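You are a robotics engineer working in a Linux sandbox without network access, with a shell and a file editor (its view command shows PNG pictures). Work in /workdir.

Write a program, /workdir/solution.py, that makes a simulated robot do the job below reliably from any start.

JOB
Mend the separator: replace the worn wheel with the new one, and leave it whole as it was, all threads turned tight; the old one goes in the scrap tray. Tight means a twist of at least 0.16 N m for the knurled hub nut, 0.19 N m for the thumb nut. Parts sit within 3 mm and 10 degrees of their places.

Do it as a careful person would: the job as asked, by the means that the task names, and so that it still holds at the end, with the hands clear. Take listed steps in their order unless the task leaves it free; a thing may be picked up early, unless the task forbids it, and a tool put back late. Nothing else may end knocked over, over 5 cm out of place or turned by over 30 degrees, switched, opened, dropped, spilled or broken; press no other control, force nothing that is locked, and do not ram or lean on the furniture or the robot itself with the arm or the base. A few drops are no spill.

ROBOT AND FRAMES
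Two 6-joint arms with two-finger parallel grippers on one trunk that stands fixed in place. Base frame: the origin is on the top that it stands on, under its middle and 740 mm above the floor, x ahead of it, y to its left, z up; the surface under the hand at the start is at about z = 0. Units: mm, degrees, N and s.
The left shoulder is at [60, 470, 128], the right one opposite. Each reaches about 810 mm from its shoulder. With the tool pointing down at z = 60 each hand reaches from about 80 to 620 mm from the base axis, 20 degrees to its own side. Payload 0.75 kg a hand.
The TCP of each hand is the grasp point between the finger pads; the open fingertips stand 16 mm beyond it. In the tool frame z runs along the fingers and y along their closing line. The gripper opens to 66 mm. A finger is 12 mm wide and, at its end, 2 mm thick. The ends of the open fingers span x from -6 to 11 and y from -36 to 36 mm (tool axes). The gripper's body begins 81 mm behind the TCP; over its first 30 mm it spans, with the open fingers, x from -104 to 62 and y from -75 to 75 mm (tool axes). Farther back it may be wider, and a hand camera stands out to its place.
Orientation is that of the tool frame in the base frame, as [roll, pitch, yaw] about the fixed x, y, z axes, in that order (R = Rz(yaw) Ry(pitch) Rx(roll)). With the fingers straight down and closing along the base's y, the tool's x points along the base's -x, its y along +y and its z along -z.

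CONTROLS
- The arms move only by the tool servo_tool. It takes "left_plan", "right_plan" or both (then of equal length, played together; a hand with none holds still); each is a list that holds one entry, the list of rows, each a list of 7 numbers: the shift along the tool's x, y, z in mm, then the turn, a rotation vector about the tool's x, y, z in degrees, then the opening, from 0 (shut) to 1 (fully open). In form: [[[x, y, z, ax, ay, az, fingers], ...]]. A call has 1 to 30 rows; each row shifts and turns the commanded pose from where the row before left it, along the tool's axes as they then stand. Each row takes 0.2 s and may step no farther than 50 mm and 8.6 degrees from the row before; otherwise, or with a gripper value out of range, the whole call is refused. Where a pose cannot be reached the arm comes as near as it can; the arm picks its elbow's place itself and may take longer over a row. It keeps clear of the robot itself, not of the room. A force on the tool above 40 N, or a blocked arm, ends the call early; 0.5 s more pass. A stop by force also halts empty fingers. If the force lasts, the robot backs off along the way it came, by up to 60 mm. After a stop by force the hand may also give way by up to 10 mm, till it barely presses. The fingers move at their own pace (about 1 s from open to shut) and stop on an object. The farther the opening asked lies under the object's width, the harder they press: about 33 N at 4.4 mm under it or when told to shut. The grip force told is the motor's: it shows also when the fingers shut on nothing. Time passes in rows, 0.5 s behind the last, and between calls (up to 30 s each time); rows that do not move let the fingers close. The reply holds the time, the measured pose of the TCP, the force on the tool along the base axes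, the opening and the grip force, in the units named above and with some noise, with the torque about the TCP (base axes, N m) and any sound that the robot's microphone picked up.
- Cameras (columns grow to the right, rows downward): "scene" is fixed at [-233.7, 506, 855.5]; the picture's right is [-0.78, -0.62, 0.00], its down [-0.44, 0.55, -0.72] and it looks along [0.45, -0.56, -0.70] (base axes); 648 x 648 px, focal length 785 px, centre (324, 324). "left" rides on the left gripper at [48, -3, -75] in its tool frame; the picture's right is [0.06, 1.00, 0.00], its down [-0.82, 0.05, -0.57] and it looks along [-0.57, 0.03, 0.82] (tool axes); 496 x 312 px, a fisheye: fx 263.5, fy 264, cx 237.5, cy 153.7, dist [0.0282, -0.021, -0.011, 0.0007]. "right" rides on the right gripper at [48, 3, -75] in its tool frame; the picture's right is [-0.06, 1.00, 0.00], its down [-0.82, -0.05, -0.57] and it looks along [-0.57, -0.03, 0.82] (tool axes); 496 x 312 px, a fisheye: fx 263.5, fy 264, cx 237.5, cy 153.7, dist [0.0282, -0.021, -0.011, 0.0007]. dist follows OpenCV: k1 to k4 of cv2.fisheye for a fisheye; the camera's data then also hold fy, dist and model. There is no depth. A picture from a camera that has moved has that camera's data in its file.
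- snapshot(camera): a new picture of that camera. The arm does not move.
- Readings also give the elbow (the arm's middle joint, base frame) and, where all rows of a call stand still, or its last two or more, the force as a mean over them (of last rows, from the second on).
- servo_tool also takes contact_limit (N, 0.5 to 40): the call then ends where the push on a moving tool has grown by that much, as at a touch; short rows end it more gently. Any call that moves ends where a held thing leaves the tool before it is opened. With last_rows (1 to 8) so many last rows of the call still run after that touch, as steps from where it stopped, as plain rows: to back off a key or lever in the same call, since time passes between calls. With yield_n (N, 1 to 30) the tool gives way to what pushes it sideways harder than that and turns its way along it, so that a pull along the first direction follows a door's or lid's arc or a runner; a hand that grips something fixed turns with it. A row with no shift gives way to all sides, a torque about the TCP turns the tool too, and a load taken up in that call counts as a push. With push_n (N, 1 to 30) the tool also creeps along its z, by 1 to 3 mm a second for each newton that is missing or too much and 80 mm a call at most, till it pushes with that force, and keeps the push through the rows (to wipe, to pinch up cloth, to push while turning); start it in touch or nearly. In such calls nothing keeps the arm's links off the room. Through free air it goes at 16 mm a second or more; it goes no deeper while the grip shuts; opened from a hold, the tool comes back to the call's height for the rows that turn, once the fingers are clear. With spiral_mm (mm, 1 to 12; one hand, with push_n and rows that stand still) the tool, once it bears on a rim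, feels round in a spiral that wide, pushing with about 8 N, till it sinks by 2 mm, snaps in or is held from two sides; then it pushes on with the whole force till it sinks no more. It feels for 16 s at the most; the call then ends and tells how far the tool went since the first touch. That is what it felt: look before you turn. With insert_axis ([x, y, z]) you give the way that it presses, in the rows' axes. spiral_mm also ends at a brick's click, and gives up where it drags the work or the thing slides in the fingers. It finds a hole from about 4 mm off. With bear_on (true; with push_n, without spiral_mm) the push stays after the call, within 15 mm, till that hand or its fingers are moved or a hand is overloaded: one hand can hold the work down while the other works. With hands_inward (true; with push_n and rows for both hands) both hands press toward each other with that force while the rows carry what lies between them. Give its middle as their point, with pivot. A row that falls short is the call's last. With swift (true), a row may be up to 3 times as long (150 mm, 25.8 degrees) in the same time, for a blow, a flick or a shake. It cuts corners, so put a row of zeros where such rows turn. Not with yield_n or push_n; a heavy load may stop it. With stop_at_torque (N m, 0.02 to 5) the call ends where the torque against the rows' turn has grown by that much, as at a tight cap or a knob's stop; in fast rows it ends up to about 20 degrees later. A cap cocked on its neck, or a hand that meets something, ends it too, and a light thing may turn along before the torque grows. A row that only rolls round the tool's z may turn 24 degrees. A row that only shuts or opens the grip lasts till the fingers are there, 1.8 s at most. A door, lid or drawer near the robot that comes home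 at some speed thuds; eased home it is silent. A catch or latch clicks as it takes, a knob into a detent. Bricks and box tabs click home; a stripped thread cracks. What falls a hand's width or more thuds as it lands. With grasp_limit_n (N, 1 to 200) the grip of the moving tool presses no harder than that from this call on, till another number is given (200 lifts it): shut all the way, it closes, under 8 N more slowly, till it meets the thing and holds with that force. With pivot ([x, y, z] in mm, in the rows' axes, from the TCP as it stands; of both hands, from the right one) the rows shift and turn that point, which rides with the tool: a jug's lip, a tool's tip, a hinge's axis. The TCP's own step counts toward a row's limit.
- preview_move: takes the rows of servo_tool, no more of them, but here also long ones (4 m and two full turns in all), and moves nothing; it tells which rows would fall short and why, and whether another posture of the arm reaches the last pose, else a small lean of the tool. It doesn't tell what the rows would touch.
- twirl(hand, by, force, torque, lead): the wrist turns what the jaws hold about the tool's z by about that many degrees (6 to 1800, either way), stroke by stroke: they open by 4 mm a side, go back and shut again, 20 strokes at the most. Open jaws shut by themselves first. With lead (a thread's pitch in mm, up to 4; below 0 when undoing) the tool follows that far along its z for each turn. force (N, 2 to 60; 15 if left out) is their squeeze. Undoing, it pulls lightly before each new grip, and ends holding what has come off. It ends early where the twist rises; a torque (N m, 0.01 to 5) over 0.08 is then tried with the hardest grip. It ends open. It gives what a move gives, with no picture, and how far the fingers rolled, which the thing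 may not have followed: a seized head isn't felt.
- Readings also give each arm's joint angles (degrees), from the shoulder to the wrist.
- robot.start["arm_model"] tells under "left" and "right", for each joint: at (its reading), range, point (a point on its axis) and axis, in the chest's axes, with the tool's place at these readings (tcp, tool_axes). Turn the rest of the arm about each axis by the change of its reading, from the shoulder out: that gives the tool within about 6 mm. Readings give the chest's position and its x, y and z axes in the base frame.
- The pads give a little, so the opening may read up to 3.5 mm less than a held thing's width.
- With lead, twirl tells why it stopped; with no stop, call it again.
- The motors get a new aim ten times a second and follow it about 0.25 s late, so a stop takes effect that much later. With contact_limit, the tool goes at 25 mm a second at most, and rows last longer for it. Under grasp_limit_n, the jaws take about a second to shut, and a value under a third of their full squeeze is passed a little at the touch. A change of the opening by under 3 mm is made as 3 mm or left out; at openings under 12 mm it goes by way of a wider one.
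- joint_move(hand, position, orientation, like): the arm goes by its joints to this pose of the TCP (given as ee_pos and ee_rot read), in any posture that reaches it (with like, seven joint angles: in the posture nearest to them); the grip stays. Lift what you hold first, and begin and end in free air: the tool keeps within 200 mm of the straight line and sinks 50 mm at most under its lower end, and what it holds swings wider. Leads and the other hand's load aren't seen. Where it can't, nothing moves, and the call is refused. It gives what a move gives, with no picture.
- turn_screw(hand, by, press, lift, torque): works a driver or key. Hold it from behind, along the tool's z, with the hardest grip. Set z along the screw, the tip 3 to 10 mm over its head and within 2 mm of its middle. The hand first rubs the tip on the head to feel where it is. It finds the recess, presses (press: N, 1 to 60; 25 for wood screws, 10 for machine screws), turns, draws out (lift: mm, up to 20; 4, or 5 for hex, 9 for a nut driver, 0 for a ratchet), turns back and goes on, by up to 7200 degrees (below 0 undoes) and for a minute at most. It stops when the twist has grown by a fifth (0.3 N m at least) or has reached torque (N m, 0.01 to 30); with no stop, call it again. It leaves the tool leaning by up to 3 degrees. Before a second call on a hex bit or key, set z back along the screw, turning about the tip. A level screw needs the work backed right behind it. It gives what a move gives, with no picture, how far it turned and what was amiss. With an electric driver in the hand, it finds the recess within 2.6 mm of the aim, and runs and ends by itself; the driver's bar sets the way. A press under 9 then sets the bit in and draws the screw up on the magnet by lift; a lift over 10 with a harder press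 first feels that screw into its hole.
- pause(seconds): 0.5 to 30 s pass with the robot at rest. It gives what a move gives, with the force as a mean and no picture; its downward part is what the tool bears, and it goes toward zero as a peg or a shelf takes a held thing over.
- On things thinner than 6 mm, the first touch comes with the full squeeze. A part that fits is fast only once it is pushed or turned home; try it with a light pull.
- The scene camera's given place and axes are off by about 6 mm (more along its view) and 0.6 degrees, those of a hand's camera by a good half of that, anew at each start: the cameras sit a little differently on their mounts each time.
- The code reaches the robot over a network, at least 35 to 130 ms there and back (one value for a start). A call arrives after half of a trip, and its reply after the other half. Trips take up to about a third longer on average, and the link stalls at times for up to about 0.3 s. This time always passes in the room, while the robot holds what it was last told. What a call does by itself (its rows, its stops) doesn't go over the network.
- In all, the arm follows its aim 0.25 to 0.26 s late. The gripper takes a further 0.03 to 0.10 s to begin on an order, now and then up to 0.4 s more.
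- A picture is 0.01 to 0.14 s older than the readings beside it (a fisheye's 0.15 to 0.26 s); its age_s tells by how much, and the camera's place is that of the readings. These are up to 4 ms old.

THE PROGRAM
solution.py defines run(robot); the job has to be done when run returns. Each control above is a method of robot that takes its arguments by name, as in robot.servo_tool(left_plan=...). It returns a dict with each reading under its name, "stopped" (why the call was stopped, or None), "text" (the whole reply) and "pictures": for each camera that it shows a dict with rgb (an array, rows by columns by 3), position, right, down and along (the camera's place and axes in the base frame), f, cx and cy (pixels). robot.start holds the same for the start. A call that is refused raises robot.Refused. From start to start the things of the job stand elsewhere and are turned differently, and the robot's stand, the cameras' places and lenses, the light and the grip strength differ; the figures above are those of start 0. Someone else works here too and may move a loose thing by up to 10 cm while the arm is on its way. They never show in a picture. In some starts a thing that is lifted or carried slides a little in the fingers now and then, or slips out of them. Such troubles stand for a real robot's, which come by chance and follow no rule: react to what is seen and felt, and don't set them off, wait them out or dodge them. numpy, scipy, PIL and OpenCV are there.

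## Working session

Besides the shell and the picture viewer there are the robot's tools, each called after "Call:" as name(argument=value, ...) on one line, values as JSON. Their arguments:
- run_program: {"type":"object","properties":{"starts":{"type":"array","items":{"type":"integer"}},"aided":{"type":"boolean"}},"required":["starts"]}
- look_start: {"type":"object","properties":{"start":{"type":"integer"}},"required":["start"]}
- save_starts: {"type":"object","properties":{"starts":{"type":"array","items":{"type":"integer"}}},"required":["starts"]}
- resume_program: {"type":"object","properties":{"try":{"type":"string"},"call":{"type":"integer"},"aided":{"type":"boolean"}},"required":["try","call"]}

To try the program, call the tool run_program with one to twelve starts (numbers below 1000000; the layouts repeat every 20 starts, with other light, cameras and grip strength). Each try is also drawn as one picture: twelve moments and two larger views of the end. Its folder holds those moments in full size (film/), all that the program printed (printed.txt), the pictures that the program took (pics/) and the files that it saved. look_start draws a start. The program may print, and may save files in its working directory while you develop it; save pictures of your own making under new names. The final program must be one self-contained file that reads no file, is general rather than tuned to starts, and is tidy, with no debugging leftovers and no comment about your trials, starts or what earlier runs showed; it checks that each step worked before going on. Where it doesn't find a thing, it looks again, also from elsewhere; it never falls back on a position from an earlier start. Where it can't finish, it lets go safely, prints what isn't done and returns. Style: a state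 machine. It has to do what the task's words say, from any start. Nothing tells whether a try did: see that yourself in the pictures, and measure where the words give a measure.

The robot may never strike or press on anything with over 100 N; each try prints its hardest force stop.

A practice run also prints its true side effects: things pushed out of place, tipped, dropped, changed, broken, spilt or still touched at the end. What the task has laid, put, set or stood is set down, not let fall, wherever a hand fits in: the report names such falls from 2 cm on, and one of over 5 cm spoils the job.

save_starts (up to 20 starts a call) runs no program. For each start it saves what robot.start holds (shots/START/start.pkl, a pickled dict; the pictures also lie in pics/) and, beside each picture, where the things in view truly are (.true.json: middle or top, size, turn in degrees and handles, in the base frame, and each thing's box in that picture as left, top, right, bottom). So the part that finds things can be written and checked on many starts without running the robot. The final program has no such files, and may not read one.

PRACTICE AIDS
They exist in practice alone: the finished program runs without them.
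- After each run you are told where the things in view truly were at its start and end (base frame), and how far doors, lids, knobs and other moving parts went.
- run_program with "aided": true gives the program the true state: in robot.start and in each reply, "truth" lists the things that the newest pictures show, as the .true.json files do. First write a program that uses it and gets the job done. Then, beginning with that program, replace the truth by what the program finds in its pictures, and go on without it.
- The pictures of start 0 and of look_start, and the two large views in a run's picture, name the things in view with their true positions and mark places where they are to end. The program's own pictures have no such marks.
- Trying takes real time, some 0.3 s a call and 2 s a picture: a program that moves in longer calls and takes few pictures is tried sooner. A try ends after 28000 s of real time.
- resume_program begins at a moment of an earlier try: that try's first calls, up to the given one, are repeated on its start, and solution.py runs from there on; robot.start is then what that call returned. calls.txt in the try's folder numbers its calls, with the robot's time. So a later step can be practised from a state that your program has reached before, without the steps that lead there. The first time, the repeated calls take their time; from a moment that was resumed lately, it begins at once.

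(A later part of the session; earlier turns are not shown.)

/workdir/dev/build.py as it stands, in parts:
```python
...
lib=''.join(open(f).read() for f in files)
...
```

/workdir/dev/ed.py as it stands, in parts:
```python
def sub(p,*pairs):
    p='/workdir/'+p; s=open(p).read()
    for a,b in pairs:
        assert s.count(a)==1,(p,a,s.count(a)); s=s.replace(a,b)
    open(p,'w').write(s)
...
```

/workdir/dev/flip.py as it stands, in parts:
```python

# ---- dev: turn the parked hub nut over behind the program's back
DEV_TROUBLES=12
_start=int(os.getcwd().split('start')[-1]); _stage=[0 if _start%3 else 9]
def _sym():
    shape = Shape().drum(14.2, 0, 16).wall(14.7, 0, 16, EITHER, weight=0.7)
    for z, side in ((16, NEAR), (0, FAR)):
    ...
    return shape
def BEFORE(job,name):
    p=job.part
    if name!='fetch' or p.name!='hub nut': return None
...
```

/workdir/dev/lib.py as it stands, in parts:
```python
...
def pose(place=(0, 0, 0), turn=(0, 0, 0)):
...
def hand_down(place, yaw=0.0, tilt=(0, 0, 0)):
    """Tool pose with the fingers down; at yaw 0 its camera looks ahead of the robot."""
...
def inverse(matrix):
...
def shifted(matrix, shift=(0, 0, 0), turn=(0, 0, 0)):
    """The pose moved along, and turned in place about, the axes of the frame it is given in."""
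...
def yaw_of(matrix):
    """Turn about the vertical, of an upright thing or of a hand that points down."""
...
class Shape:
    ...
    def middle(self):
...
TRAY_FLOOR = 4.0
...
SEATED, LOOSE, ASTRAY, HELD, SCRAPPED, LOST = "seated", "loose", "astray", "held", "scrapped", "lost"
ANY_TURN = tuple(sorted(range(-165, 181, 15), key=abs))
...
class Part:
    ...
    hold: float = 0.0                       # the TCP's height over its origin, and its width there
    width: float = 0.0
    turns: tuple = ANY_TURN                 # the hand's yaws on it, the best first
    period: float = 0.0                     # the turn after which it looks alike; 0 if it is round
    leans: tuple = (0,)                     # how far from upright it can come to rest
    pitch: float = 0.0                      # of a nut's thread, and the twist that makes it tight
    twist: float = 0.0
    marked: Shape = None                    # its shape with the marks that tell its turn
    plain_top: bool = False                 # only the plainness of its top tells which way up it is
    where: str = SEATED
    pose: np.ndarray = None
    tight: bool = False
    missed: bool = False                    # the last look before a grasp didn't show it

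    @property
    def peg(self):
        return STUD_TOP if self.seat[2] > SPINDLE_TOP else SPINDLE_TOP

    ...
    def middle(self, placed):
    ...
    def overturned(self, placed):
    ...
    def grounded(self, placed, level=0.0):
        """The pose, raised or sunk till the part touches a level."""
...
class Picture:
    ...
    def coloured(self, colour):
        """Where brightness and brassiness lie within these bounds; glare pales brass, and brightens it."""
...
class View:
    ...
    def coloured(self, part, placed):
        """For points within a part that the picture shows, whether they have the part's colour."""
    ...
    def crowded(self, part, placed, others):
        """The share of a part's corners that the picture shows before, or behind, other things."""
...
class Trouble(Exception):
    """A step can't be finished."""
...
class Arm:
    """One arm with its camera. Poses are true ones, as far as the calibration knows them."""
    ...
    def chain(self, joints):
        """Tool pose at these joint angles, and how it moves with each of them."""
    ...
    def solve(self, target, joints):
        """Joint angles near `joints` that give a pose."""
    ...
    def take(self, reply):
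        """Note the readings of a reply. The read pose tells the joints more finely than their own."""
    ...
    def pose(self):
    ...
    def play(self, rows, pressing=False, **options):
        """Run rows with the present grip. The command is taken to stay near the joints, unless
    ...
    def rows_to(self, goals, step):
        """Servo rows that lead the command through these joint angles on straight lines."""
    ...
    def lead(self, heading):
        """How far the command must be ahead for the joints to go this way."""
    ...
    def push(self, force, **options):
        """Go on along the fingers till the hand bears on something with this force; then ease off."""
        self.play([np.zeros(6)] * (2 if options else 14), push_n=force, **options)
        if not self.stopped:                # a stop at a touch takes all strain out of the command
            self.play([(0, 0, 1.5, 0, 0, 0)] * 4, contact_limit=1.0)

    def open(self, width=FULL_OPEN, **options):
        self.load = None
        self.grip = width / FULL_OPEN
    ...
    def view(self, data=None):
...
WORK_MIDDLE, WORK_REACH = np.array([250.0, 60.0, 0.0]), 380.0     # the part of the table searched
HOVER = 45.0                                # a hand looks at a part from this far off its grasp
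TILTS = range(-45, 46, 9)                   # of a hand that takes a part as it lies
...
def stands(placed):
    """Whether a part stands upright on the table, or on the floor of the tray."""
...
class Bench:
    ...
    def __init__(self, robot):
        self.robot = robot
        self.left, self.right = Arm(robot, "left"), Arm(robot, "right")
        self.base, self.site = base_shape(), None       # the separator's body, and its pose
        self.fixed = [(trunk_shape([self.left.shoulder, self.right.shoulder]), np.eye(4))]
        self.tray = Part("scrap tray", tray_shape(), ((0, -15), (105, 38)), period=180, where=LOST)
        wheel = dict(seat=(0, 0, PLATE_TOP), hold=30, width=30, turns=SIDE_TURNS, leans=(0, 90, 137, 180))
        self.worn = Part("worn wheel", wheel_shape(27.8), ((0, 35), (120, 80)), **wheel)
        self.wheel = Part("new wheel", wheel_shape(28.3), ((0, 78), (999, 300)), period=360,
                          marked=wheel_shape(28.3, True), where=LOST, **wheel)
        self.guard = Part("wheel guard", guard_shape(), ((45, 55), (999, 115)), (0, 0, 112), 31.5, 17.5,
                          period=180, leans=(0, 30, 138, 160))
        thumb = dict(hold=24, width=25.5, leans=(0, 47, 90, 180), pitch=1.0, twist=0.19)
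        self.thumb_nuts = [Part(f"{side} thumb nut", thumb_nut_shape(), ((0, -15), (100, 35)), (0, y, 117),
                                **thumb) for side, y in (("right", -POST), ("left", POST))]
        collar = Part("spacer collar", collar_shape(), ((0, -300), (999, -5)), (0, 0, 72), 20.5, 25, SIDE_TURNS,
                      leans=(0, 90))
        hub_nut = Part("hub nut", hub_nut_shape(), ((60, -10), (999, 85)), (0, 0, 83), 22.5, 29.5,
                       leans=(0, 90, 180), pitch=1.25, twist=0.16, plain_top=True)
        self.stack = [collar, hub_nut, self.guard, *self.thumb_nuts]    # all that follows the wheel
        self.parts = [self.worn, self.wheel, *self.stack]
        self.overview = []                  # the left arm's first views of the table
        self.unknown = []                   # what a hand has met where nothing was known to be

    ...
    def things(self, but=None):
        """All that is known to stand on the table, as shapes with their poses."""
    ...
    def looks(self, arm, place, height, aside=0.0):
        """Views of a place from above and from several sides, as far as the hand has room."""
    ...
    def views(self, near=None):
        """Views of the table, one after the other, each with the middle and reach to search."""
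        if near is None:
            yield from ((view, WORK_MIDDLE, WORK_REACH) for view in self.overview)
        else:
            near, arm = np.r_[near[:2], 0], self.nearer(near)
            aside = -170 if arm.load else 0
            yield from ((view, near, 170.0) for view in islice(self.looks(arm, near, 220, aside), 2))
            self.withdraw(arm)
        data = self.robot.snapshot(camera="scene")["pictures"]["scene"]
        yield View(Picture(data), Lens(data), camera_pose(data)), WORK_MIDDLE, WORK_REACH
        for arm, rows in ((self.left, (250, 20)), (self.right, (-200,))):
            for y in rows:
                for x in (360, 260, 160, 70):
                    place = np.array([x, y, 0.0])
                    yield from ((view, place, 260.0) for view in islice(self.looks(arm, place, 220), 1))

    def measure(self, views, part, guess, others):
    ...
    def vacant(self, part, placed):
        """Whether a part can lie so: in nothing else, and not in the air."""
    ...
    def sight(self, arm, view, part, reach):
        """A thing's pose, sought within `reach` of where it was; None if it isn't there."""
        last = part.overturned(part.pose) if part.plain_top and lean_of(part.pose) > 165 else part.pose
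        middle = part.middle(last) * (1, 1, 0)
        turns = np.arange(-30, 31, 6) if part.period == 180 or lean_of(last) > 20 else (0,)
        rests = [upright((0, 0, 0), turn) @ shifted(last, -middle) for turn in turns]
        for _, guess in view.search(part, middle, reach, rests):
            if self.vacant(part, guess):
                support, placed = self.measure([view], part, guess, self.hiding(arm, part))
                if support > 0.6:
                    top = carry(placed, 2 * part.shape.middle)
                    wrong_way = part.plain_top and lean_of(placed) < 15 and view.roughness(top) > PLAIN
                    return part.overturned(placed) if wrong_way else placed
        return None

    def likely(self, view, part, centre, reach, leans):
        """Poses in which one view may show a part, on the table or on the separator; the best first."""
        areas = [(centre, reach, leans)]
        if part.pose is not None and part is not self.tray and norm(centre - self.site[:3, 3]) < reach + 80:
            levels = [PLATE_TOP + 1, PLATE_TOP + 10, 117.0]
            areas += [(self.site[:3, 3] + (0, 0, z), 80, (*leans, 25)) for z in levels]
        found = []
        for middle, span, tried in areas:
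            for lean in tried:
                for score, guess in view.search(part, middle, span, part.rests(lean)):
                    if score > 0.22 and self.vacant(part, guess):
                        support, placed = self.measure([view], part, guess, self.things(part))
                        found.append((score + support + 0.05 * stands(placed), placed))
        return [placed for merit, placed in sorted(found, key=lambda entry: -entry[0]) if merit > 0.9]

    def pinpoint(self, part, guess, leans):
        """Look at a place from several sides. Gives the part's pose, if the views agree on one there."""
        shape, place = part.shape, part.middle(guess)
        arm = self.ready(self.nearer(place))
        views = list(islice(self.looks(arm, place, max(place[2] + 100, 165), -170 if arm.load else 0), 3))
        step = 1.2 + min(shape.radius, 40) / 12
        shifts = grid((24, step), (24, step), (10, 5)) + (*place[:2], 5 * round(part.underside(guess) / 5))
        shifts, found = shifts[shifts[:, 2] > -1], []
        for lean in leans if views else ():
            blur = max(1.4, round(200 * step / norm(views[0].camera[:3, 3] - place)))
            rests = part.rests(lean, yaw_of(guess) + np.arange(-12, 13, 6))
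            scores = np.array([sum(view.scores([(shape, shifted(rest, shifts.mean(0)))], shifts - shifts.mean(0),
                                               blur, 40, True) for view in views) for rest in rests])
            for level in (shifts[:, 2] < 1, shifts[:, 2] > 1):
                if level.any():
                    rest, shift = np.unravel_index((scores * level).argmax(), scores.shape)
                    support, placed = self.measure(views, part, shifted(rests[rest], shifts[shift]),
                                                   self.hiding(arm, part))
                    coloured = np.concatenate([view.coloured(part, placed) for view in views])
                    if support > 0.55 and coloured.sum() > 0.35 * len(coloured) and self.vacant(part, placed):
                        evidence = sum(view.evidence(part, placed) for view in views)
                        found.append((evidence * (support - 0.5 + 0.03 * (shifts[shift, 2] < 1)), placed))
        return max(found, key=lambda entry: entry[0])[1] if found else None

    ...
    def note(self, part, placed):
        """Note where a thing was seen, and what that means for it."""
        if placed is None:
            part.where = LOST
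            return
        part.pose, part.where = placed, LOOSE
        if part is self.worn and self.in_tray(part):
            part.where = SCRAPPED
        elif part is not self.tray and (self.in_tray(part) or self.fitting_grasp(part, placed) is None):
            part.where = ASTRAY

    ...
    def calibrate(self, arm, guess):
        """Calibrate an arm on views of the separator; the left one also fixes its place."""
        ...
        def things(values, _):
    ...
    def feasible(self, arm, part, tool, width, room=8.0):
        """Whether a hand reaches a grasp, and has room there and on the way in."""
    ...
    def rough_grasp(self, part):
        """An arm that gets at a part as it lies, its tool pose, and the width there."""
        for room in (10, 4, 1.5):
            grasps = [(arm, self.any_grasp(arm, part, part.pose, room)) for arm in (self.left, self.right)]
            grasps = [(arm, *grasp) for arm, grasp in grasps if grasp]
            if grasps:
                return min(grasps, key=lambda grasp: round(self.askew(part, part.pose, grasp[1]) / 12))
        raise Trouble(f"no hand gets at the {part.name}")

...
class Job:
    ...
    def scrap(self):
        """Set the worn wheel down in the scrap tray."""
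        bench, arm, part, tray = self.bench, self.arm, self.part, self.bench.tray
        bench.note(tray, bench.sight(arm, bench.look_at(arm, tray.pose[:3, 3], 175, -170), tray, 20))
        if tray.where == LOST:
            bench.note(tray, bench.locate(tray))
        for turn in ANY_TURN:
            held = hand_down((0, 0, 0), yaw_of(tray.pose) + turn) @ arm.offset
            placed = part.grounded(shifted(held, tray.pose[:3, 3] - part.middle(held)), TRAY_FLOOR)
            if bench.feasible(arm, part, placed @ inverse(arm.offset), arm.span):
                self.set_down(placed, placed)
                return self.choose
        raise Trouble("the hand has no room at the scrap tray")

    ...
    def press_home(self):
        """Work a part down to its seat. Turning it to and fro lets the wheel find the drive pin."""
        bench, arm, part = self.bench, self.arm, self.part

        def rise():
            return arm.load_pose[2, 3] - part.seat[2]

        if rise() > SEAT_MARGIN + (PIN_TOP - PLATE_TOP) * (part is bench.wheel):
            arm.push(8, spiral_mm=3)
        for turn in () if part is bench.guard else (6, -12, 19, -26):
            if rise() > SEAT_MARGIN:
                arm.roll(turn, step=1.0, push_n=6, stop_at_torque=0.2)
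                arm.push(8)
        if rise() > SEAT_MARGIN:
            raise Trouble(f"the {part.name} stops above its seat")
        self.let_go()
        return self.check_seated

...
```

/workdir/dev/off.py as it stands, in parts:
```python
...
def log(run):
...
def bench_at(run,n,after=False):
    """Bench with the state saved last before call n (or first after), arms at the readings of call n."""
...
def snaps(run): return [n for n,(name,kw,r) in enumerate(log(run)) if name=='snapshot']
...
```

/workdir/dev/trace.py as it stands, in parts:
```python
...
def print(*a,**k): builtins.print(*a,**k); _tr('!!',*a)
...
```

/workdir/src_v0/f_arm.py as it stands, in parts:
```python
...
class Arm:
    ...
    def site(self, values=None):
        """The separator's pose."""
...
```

View /tmp/a.png

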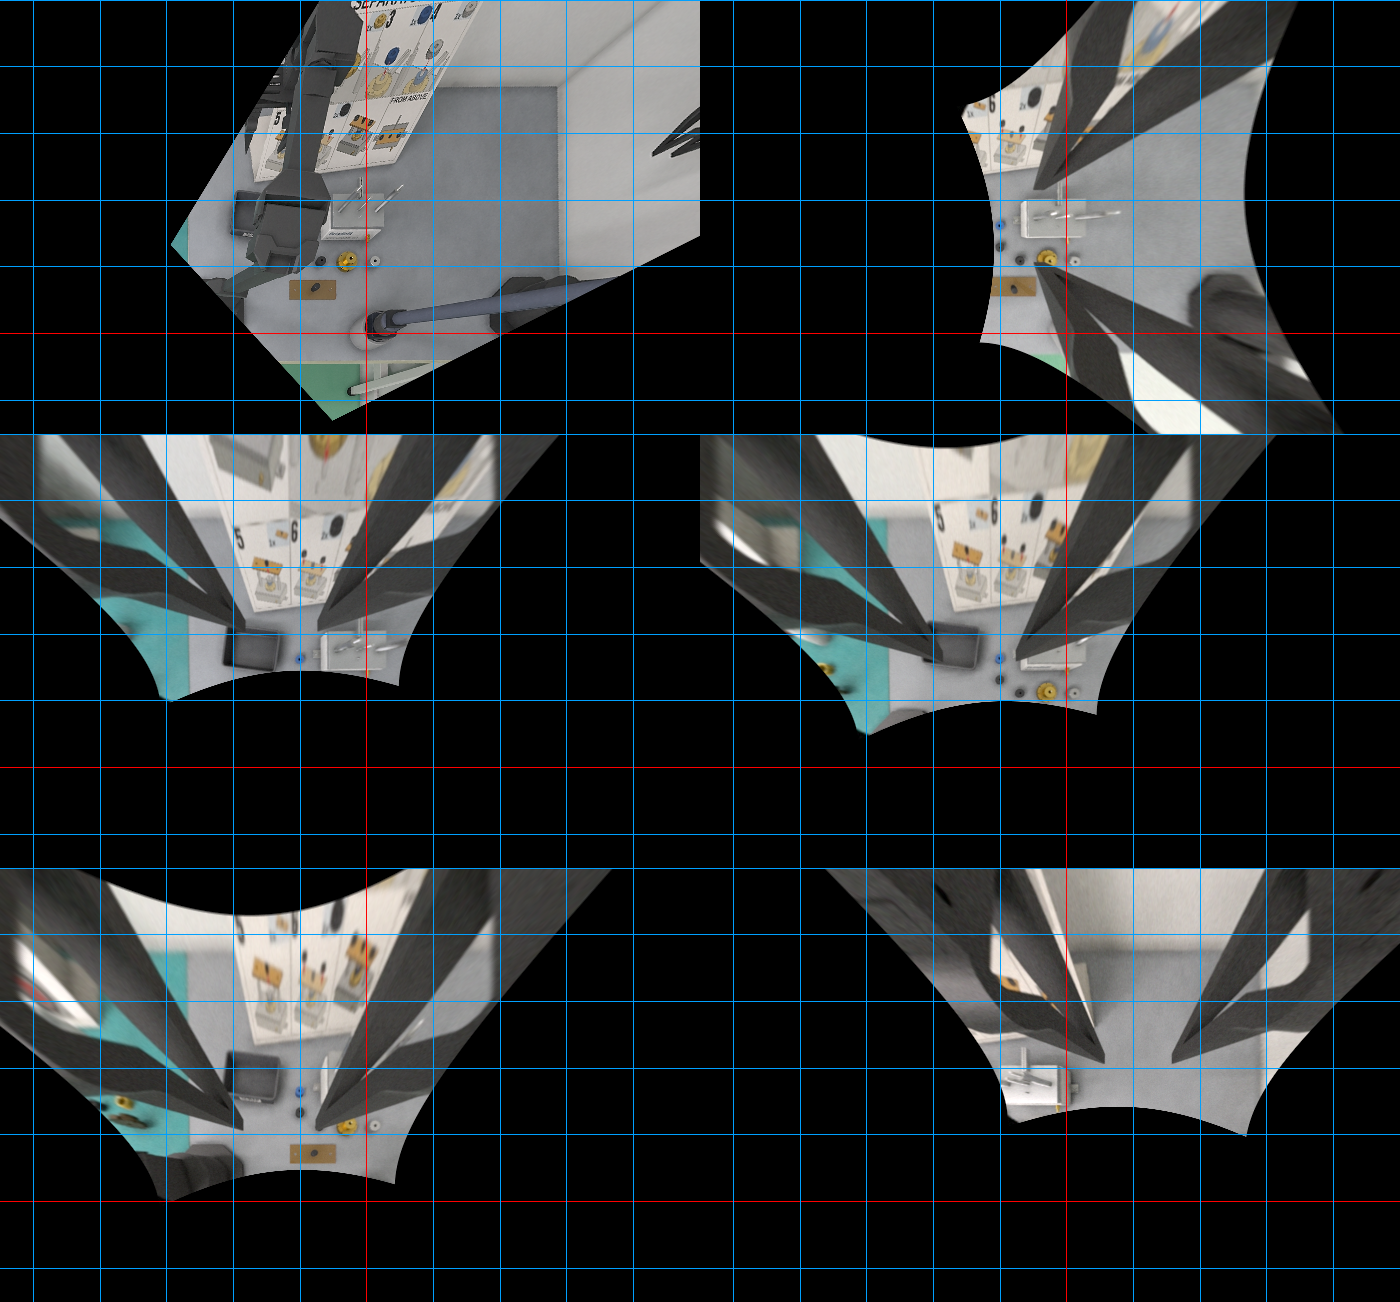

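```bash
cd /workdir && dev/py - <<'E'
from ed import *
sub('src/f_arm.py',
('''        """Go on along the fingers till the hand bears on something with this force; then ease off."""
''','''        """Go on along the fingers till the hand bears on something with this force; then ease off.

        Each joint's friction is taken up first, so that they all start together and the hand goes straight.
        """
        heading = np.linalg.solve(self.chain(self.joints)[1], np.r_[4 * self.pose[:3, 2], 0, 0, 0])
        self.play(self.rows_to([self.joints + self.lead(heading)], 20))
'''))
sub('src/d_parts.py',
('''    plain_top: bool = False                 # only the plainness of its top tells which way up it is
''','''    shiny: bool = False                     # it mirrors the table, so that its edges are faint
'''))
sub('src/g_bench.py',
('plain_top=True','shiny=True'),
('''        """A thing's pose, sought within `reach` of where it was; None if it isn't there."""
        last = part.overturned(part.pose) if part.plain_top and''','''        """A thing's pose, sought within `reach` of where it was; None if it isn't there.

        Which way up a shiny part stands is told by its upper face: only its top is plain.
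        """
        last = part.overturned(part.pose) if part.shiny and'''),
('wrong_way = part.plain_top and','wrong_way = part.shiny and'),
('''                        found.append((score + support + 0.05 * stands(placed), placed))
        return [placed for merit, placed in sorted(found, key=lambda entry: -entry[0]) if merit > 0.9]
''','''                        merit = score + support + 0.05 * stands(placed)
                        if merit > 0.9:
                            found.append((merit - self.doubt([view], part, placed), placed))
        return [placed for _, placed in sorted(found, key=lambda entry: -entry[0])]
'''),
('''    def likely(self, view,''','''    def doubt(self, views, part, placed):
        """How much better a shiny part must fit where other things' edges may pass for its own."""
        return 0.23 * max(view.crowded(part, placed, self.things(part)) for view in views) if part.shiny else 0.0

    def likely(self, view,'''),
('''                    if support > 0.55 and coloured.sum() > 0.35 * len(coloured) and self.vacant(part, placed):
''','''                    if (support > 0.54 + self.doubt(views, part, placed) and coloured.sum() > 0.35 * len(coloured)
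                            and self.vacant(part, placed)):
'''),
('''        for arm, rows in ((self.left, (250, 20)), (self.right, (-200,))):
            for y in rows:
                for x in (360, 260, 160, 70):
                    place = np.array([x, y, 0.0])
                    yield from ((view, place, 260.0) for view in islice(self.looks(arm, place, 220), 1))
''','''        for y, x in SWEEP:
            arm, place = self.left if y > 0 else self.right, np.array([x, y, 0.0])
            yield from ((view, place, 260.0) for view in islice(self.looks(arm, place, 220), 1))
'''),
('''HOVER = 45.0 ''','''SWEEP = (*product((250, 20, -200), (360, 260, 160, 70)), (470, 300), (680, 260))    # all of it, as (y, x)
HOVER = 45.0 '''),
('''        raise Trouble(f"no hand gets at the {part.name}")''','''        part.where = LOST
        raise Trouble(f"no hand gets at the {part.name}")'''))
sub('src/h_job.py',
('(6, -12, 19, -26):','(6, -12, 19, -26, 26, -19):'),
('''        for turn in ANY_TURN:
            held = hand_down((0, 0, 0), yaw_of(tray.pose) + turn) @ arm.offset
            placed = part.grounded(shifted(held, tray.pose[:3, 3] - part.middle(held)), TRAY_FLOOR)
            if bench.feasible(arm, part, placed @ inverse(arm.offset), arm.span):
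''','''        halfway = (bench.site[:3, 3] + tray.pose[:3, 3]) / 2
        for turn in ANY_TURN:
            held = hand_down((0, 0, 0), yaw_of(tray.pose) + turn) @ arm.offset
            placed, low = (part.grounded(shifted(held, place - part.middle(held)), level)
                           for place, level in ((tray.pose[:3, 3], TRAY_FLOOR), (halfway, 46)))
            if bench.feasible(arm, part, placed @ inverse(arm.offset), arm.span):
                if bench.feasible(arm, part, low @ inverse(arm.offset), arm.span):
                    bench.travel(arm, low @ inverse(arm.offset))
'''),
('"""Set the worn wheel down in the scrap tray."""','"""Look at the scrap tray, carry the worn wheel low over its rim, and set it down."""'))
E
sed -i 's/plain_top/shiny/g' dev/flip.py; python3 dev/build.py lib; cat > /tmp/c1.py <<'E'
from off import *
import lib
run='018_start76'; L=log(run)
fe=lib.fit_edges
def f(*a):
    o=fe(*a); print(f'   share {o[2]:.2f} count {o[3]}',o[0][:6].round(1),o[0][20:23].round(1)); return o
lib.fit_edges=f
for lo,hi in ((305,316),(317,327),(328,338)):
    b=bench_at(run,lo+1); ns=[n for n in snaps(run) if lo<n<=hi]; print(ns,[(p.name,p.where) for p in b.parts if p.where==SEATED]); it=iter(ns); a=b.right; cur={}
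    def travel(arm,T,rest=0):
        n=next(it); cur['n']=n; r=L[n-1][2]; arm.take(r)
    b.travel=travel; V=Arm.view; a.view=lambda: V(a,L[cur['n']][2]['pictures']['right'])
    print(b.calibrate(a,b.site))
E
dev/py /tmp/c1.py
```

```text
[308, 310, 312, 314, 316] [('new wheel', 'seated'), ('spacer collar', 'seated')]
   share 0.79 count 322 [-0.8 -0.   0.4  1.1 -2.1  4. ] [236.9  61.1   0. ]
   share 0.60 count 299 [-0.8 -0.   0.   1.  -1.8  4.1] [236.9  61.4  -0. ]
   share 0.62 count 322 [-1.  -0.1  0.3  1.4 -1.3  3.8] [236.9  59.9   0.2]
   share 0.79 count 315 [-0.8 -0.3  0.6  1.  -1.7  4.3] [236.4  60.7  -0.1]
   share 0.80 count 329 [-0.7 -0.2  0.5  1.  -1.7  4.3] [236.4  60.8  -0.1]
False
[319, 321, 323, 325, 327] [('new wheel', 'seated'), ('spacer collar', 'seated')]
   share 0.81 count 323 [-0.8 -0.   0.5  1.1 -2.1  4. ] [236.9  61.2   0. ]
   share 0.64 count 307 [-0.8 -0.1  0.3  1.  -2.   4.2] [236.8  61.5  -0. ]
   share 0.64 count 322 [-1.1 -0.1  0.3  1.7 -1.3  3.7] [236.9  59.9   0.2]
   share 0.78 count 319 [-0.8 -0.2  0.7  1.  -1.8  4.3] [236.5  60.7  -0.1]
   share 0.79 count 325 [-0.7 -0.2  0.6  1.1 -1.7  4.3] [236.4  60.7  -0.1]
False
[330, 332, 334, 336, 338] [('new wheel', 'seated'), ('spacer collar', 'seated')]
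   share 0.81 count 322 [-0.9 -0.1  0.4  1.2 -2.   4.1] [236.9  61.1   0. ]
   share 0.66 count 306 [-0.7 -0.2  0.2  1.  -1.8  4.2] [236.8  61.3  -0. ]
   share 0.65 count 327 [-0.9 -0.3  0.1  1.2 -1.1  4.2] [236.5  60.1  -0. ]
   share 0.76 count 319 [-0.9 -0.3  0.1  1.3 -1.   4.2] [236.5  60.1   0. ]
   share 0.75 count 322 [-0.9 -0.3  0.1  1.2 -1.   4.2] [236.5  60.1   0. ]
True
```

```bash
cd /workdir && ls -la src dev && wc -l src/*
```

```text
dev:
total 432
drwxr-xr-x  2 agent agent  4096 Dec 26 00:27 .
drwxr-xr-x 14 agent agent  4096 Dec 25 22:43 ..
-rw-r--r--  1 agent agent   802 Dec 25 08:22 base0.py
-rw-r--r--  1 agent agent   412 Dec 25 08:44 build.py
-rw-r--r--  1 agent agent  2161 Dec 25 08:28 bundle0.py
-rw-r--r--  1 agent agent  1109 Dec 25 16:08 drops.py
-rw-r--r--  1 agent agent   353 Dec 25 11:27 ed.py
-rw-r--r--  1 agent agent  8157 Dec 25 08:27 edge0.py
-rw-r--r--  1 agent agent 71383 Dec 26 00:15 episodes.pkl
-rw-r--r--  1 agent agent  1291 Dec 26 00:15 episodes.py
-rw-r--r--  1 agent agent  2722 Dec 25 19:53 fall.py
-rw-r--r--  1 agent agent  1391 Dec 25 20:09 fall_test.py
-rw-r--r--  1 agent agent 59882 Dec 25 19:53 falls.pkl
-rw-r--r--  1 agent agent  5427 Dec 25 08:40 finger0.py
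-rw-r--r--  1 agent agent  1104 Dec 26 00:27 flip.py
-rw-r--r--  1 agent agent  1769 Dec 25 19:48 hooks.py
-rw-r--r--  1 agent agent  2322 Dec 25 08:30 kin0.py
-rw-r--r--  1 agent agent  3362 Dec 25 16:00 leaf.pkl
-rw-r--r--  1 agent agent 99746 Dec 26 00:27 lib.py
-rw-r--r--  1 agent agent 76868 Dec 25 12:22 lib_v1.py
-rw-r--r--  1 agent agent   676 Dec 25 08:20 mont.py
-rw-r--r--  1 agent agent  2683 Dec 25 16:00 moved_test.py
-rw-r--r--  1 agent agent  2314 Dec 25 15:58 off.py
-rw-r--r--  1 agent agent  1582 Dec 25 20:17 pin_test.py
-rw-r--r--  1 agent agent  3087 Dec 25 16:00 plan_test.py
-rwxr-xr-x  1 agent agent    66 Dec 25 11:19 py
-rw-r--r--  1 agent agent  5719 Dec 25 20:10 trace.py
-rw-r--r--  1 agent agent  2218 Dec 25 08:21 util.py
-rw-r--r--  1 agent agent  2598 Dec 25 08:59 x1.py
-rw-r--r--  1 agent agent  2525 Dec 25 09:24 x2.py
-rw-r--r--  1 agent agent  3547 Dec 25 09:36 x3.py
-rw-r--r--  1 agent agent  2658 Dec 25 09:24 x_common.py

src:
total 120
drwxr-xr-x  2 agent agent  4096 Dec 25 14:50 .
drwxr-xr-x 14 agent agent  4096 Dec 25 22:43 ..
-rw-r--r--  1 agent agent   586 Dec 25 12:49 a_head.py
-rw-r--r--  1 agent agent  3564 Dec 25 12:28 b_geom.py
-rw-r--r--  1 agent agent  6099 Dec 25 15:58 c_shape.py
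-rw-r--r--  1 agent agent  9494 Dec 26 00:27 d_parts.py
-rw-r--r--  1 agent agent 14119 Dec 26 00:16 e_vision.py
-rw-r--r--  1 agent agent 15954 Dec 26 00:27 f_arm.py
-rw-r--r--  1 agent agent 27629 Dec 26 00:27 g_bench.py
-rw-r--r--  1 agent agent 20532 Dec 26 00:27 h_job.py
   15 src/a_head.py
  109 src/b_geom.py
  128 src/c_shape.py
  200 src/d_parts.py
  252 src/e_vision.py
  327 src/f_arm.py
  499 src/g_bench.py
  457 src/h_job.py
 1987 total
```

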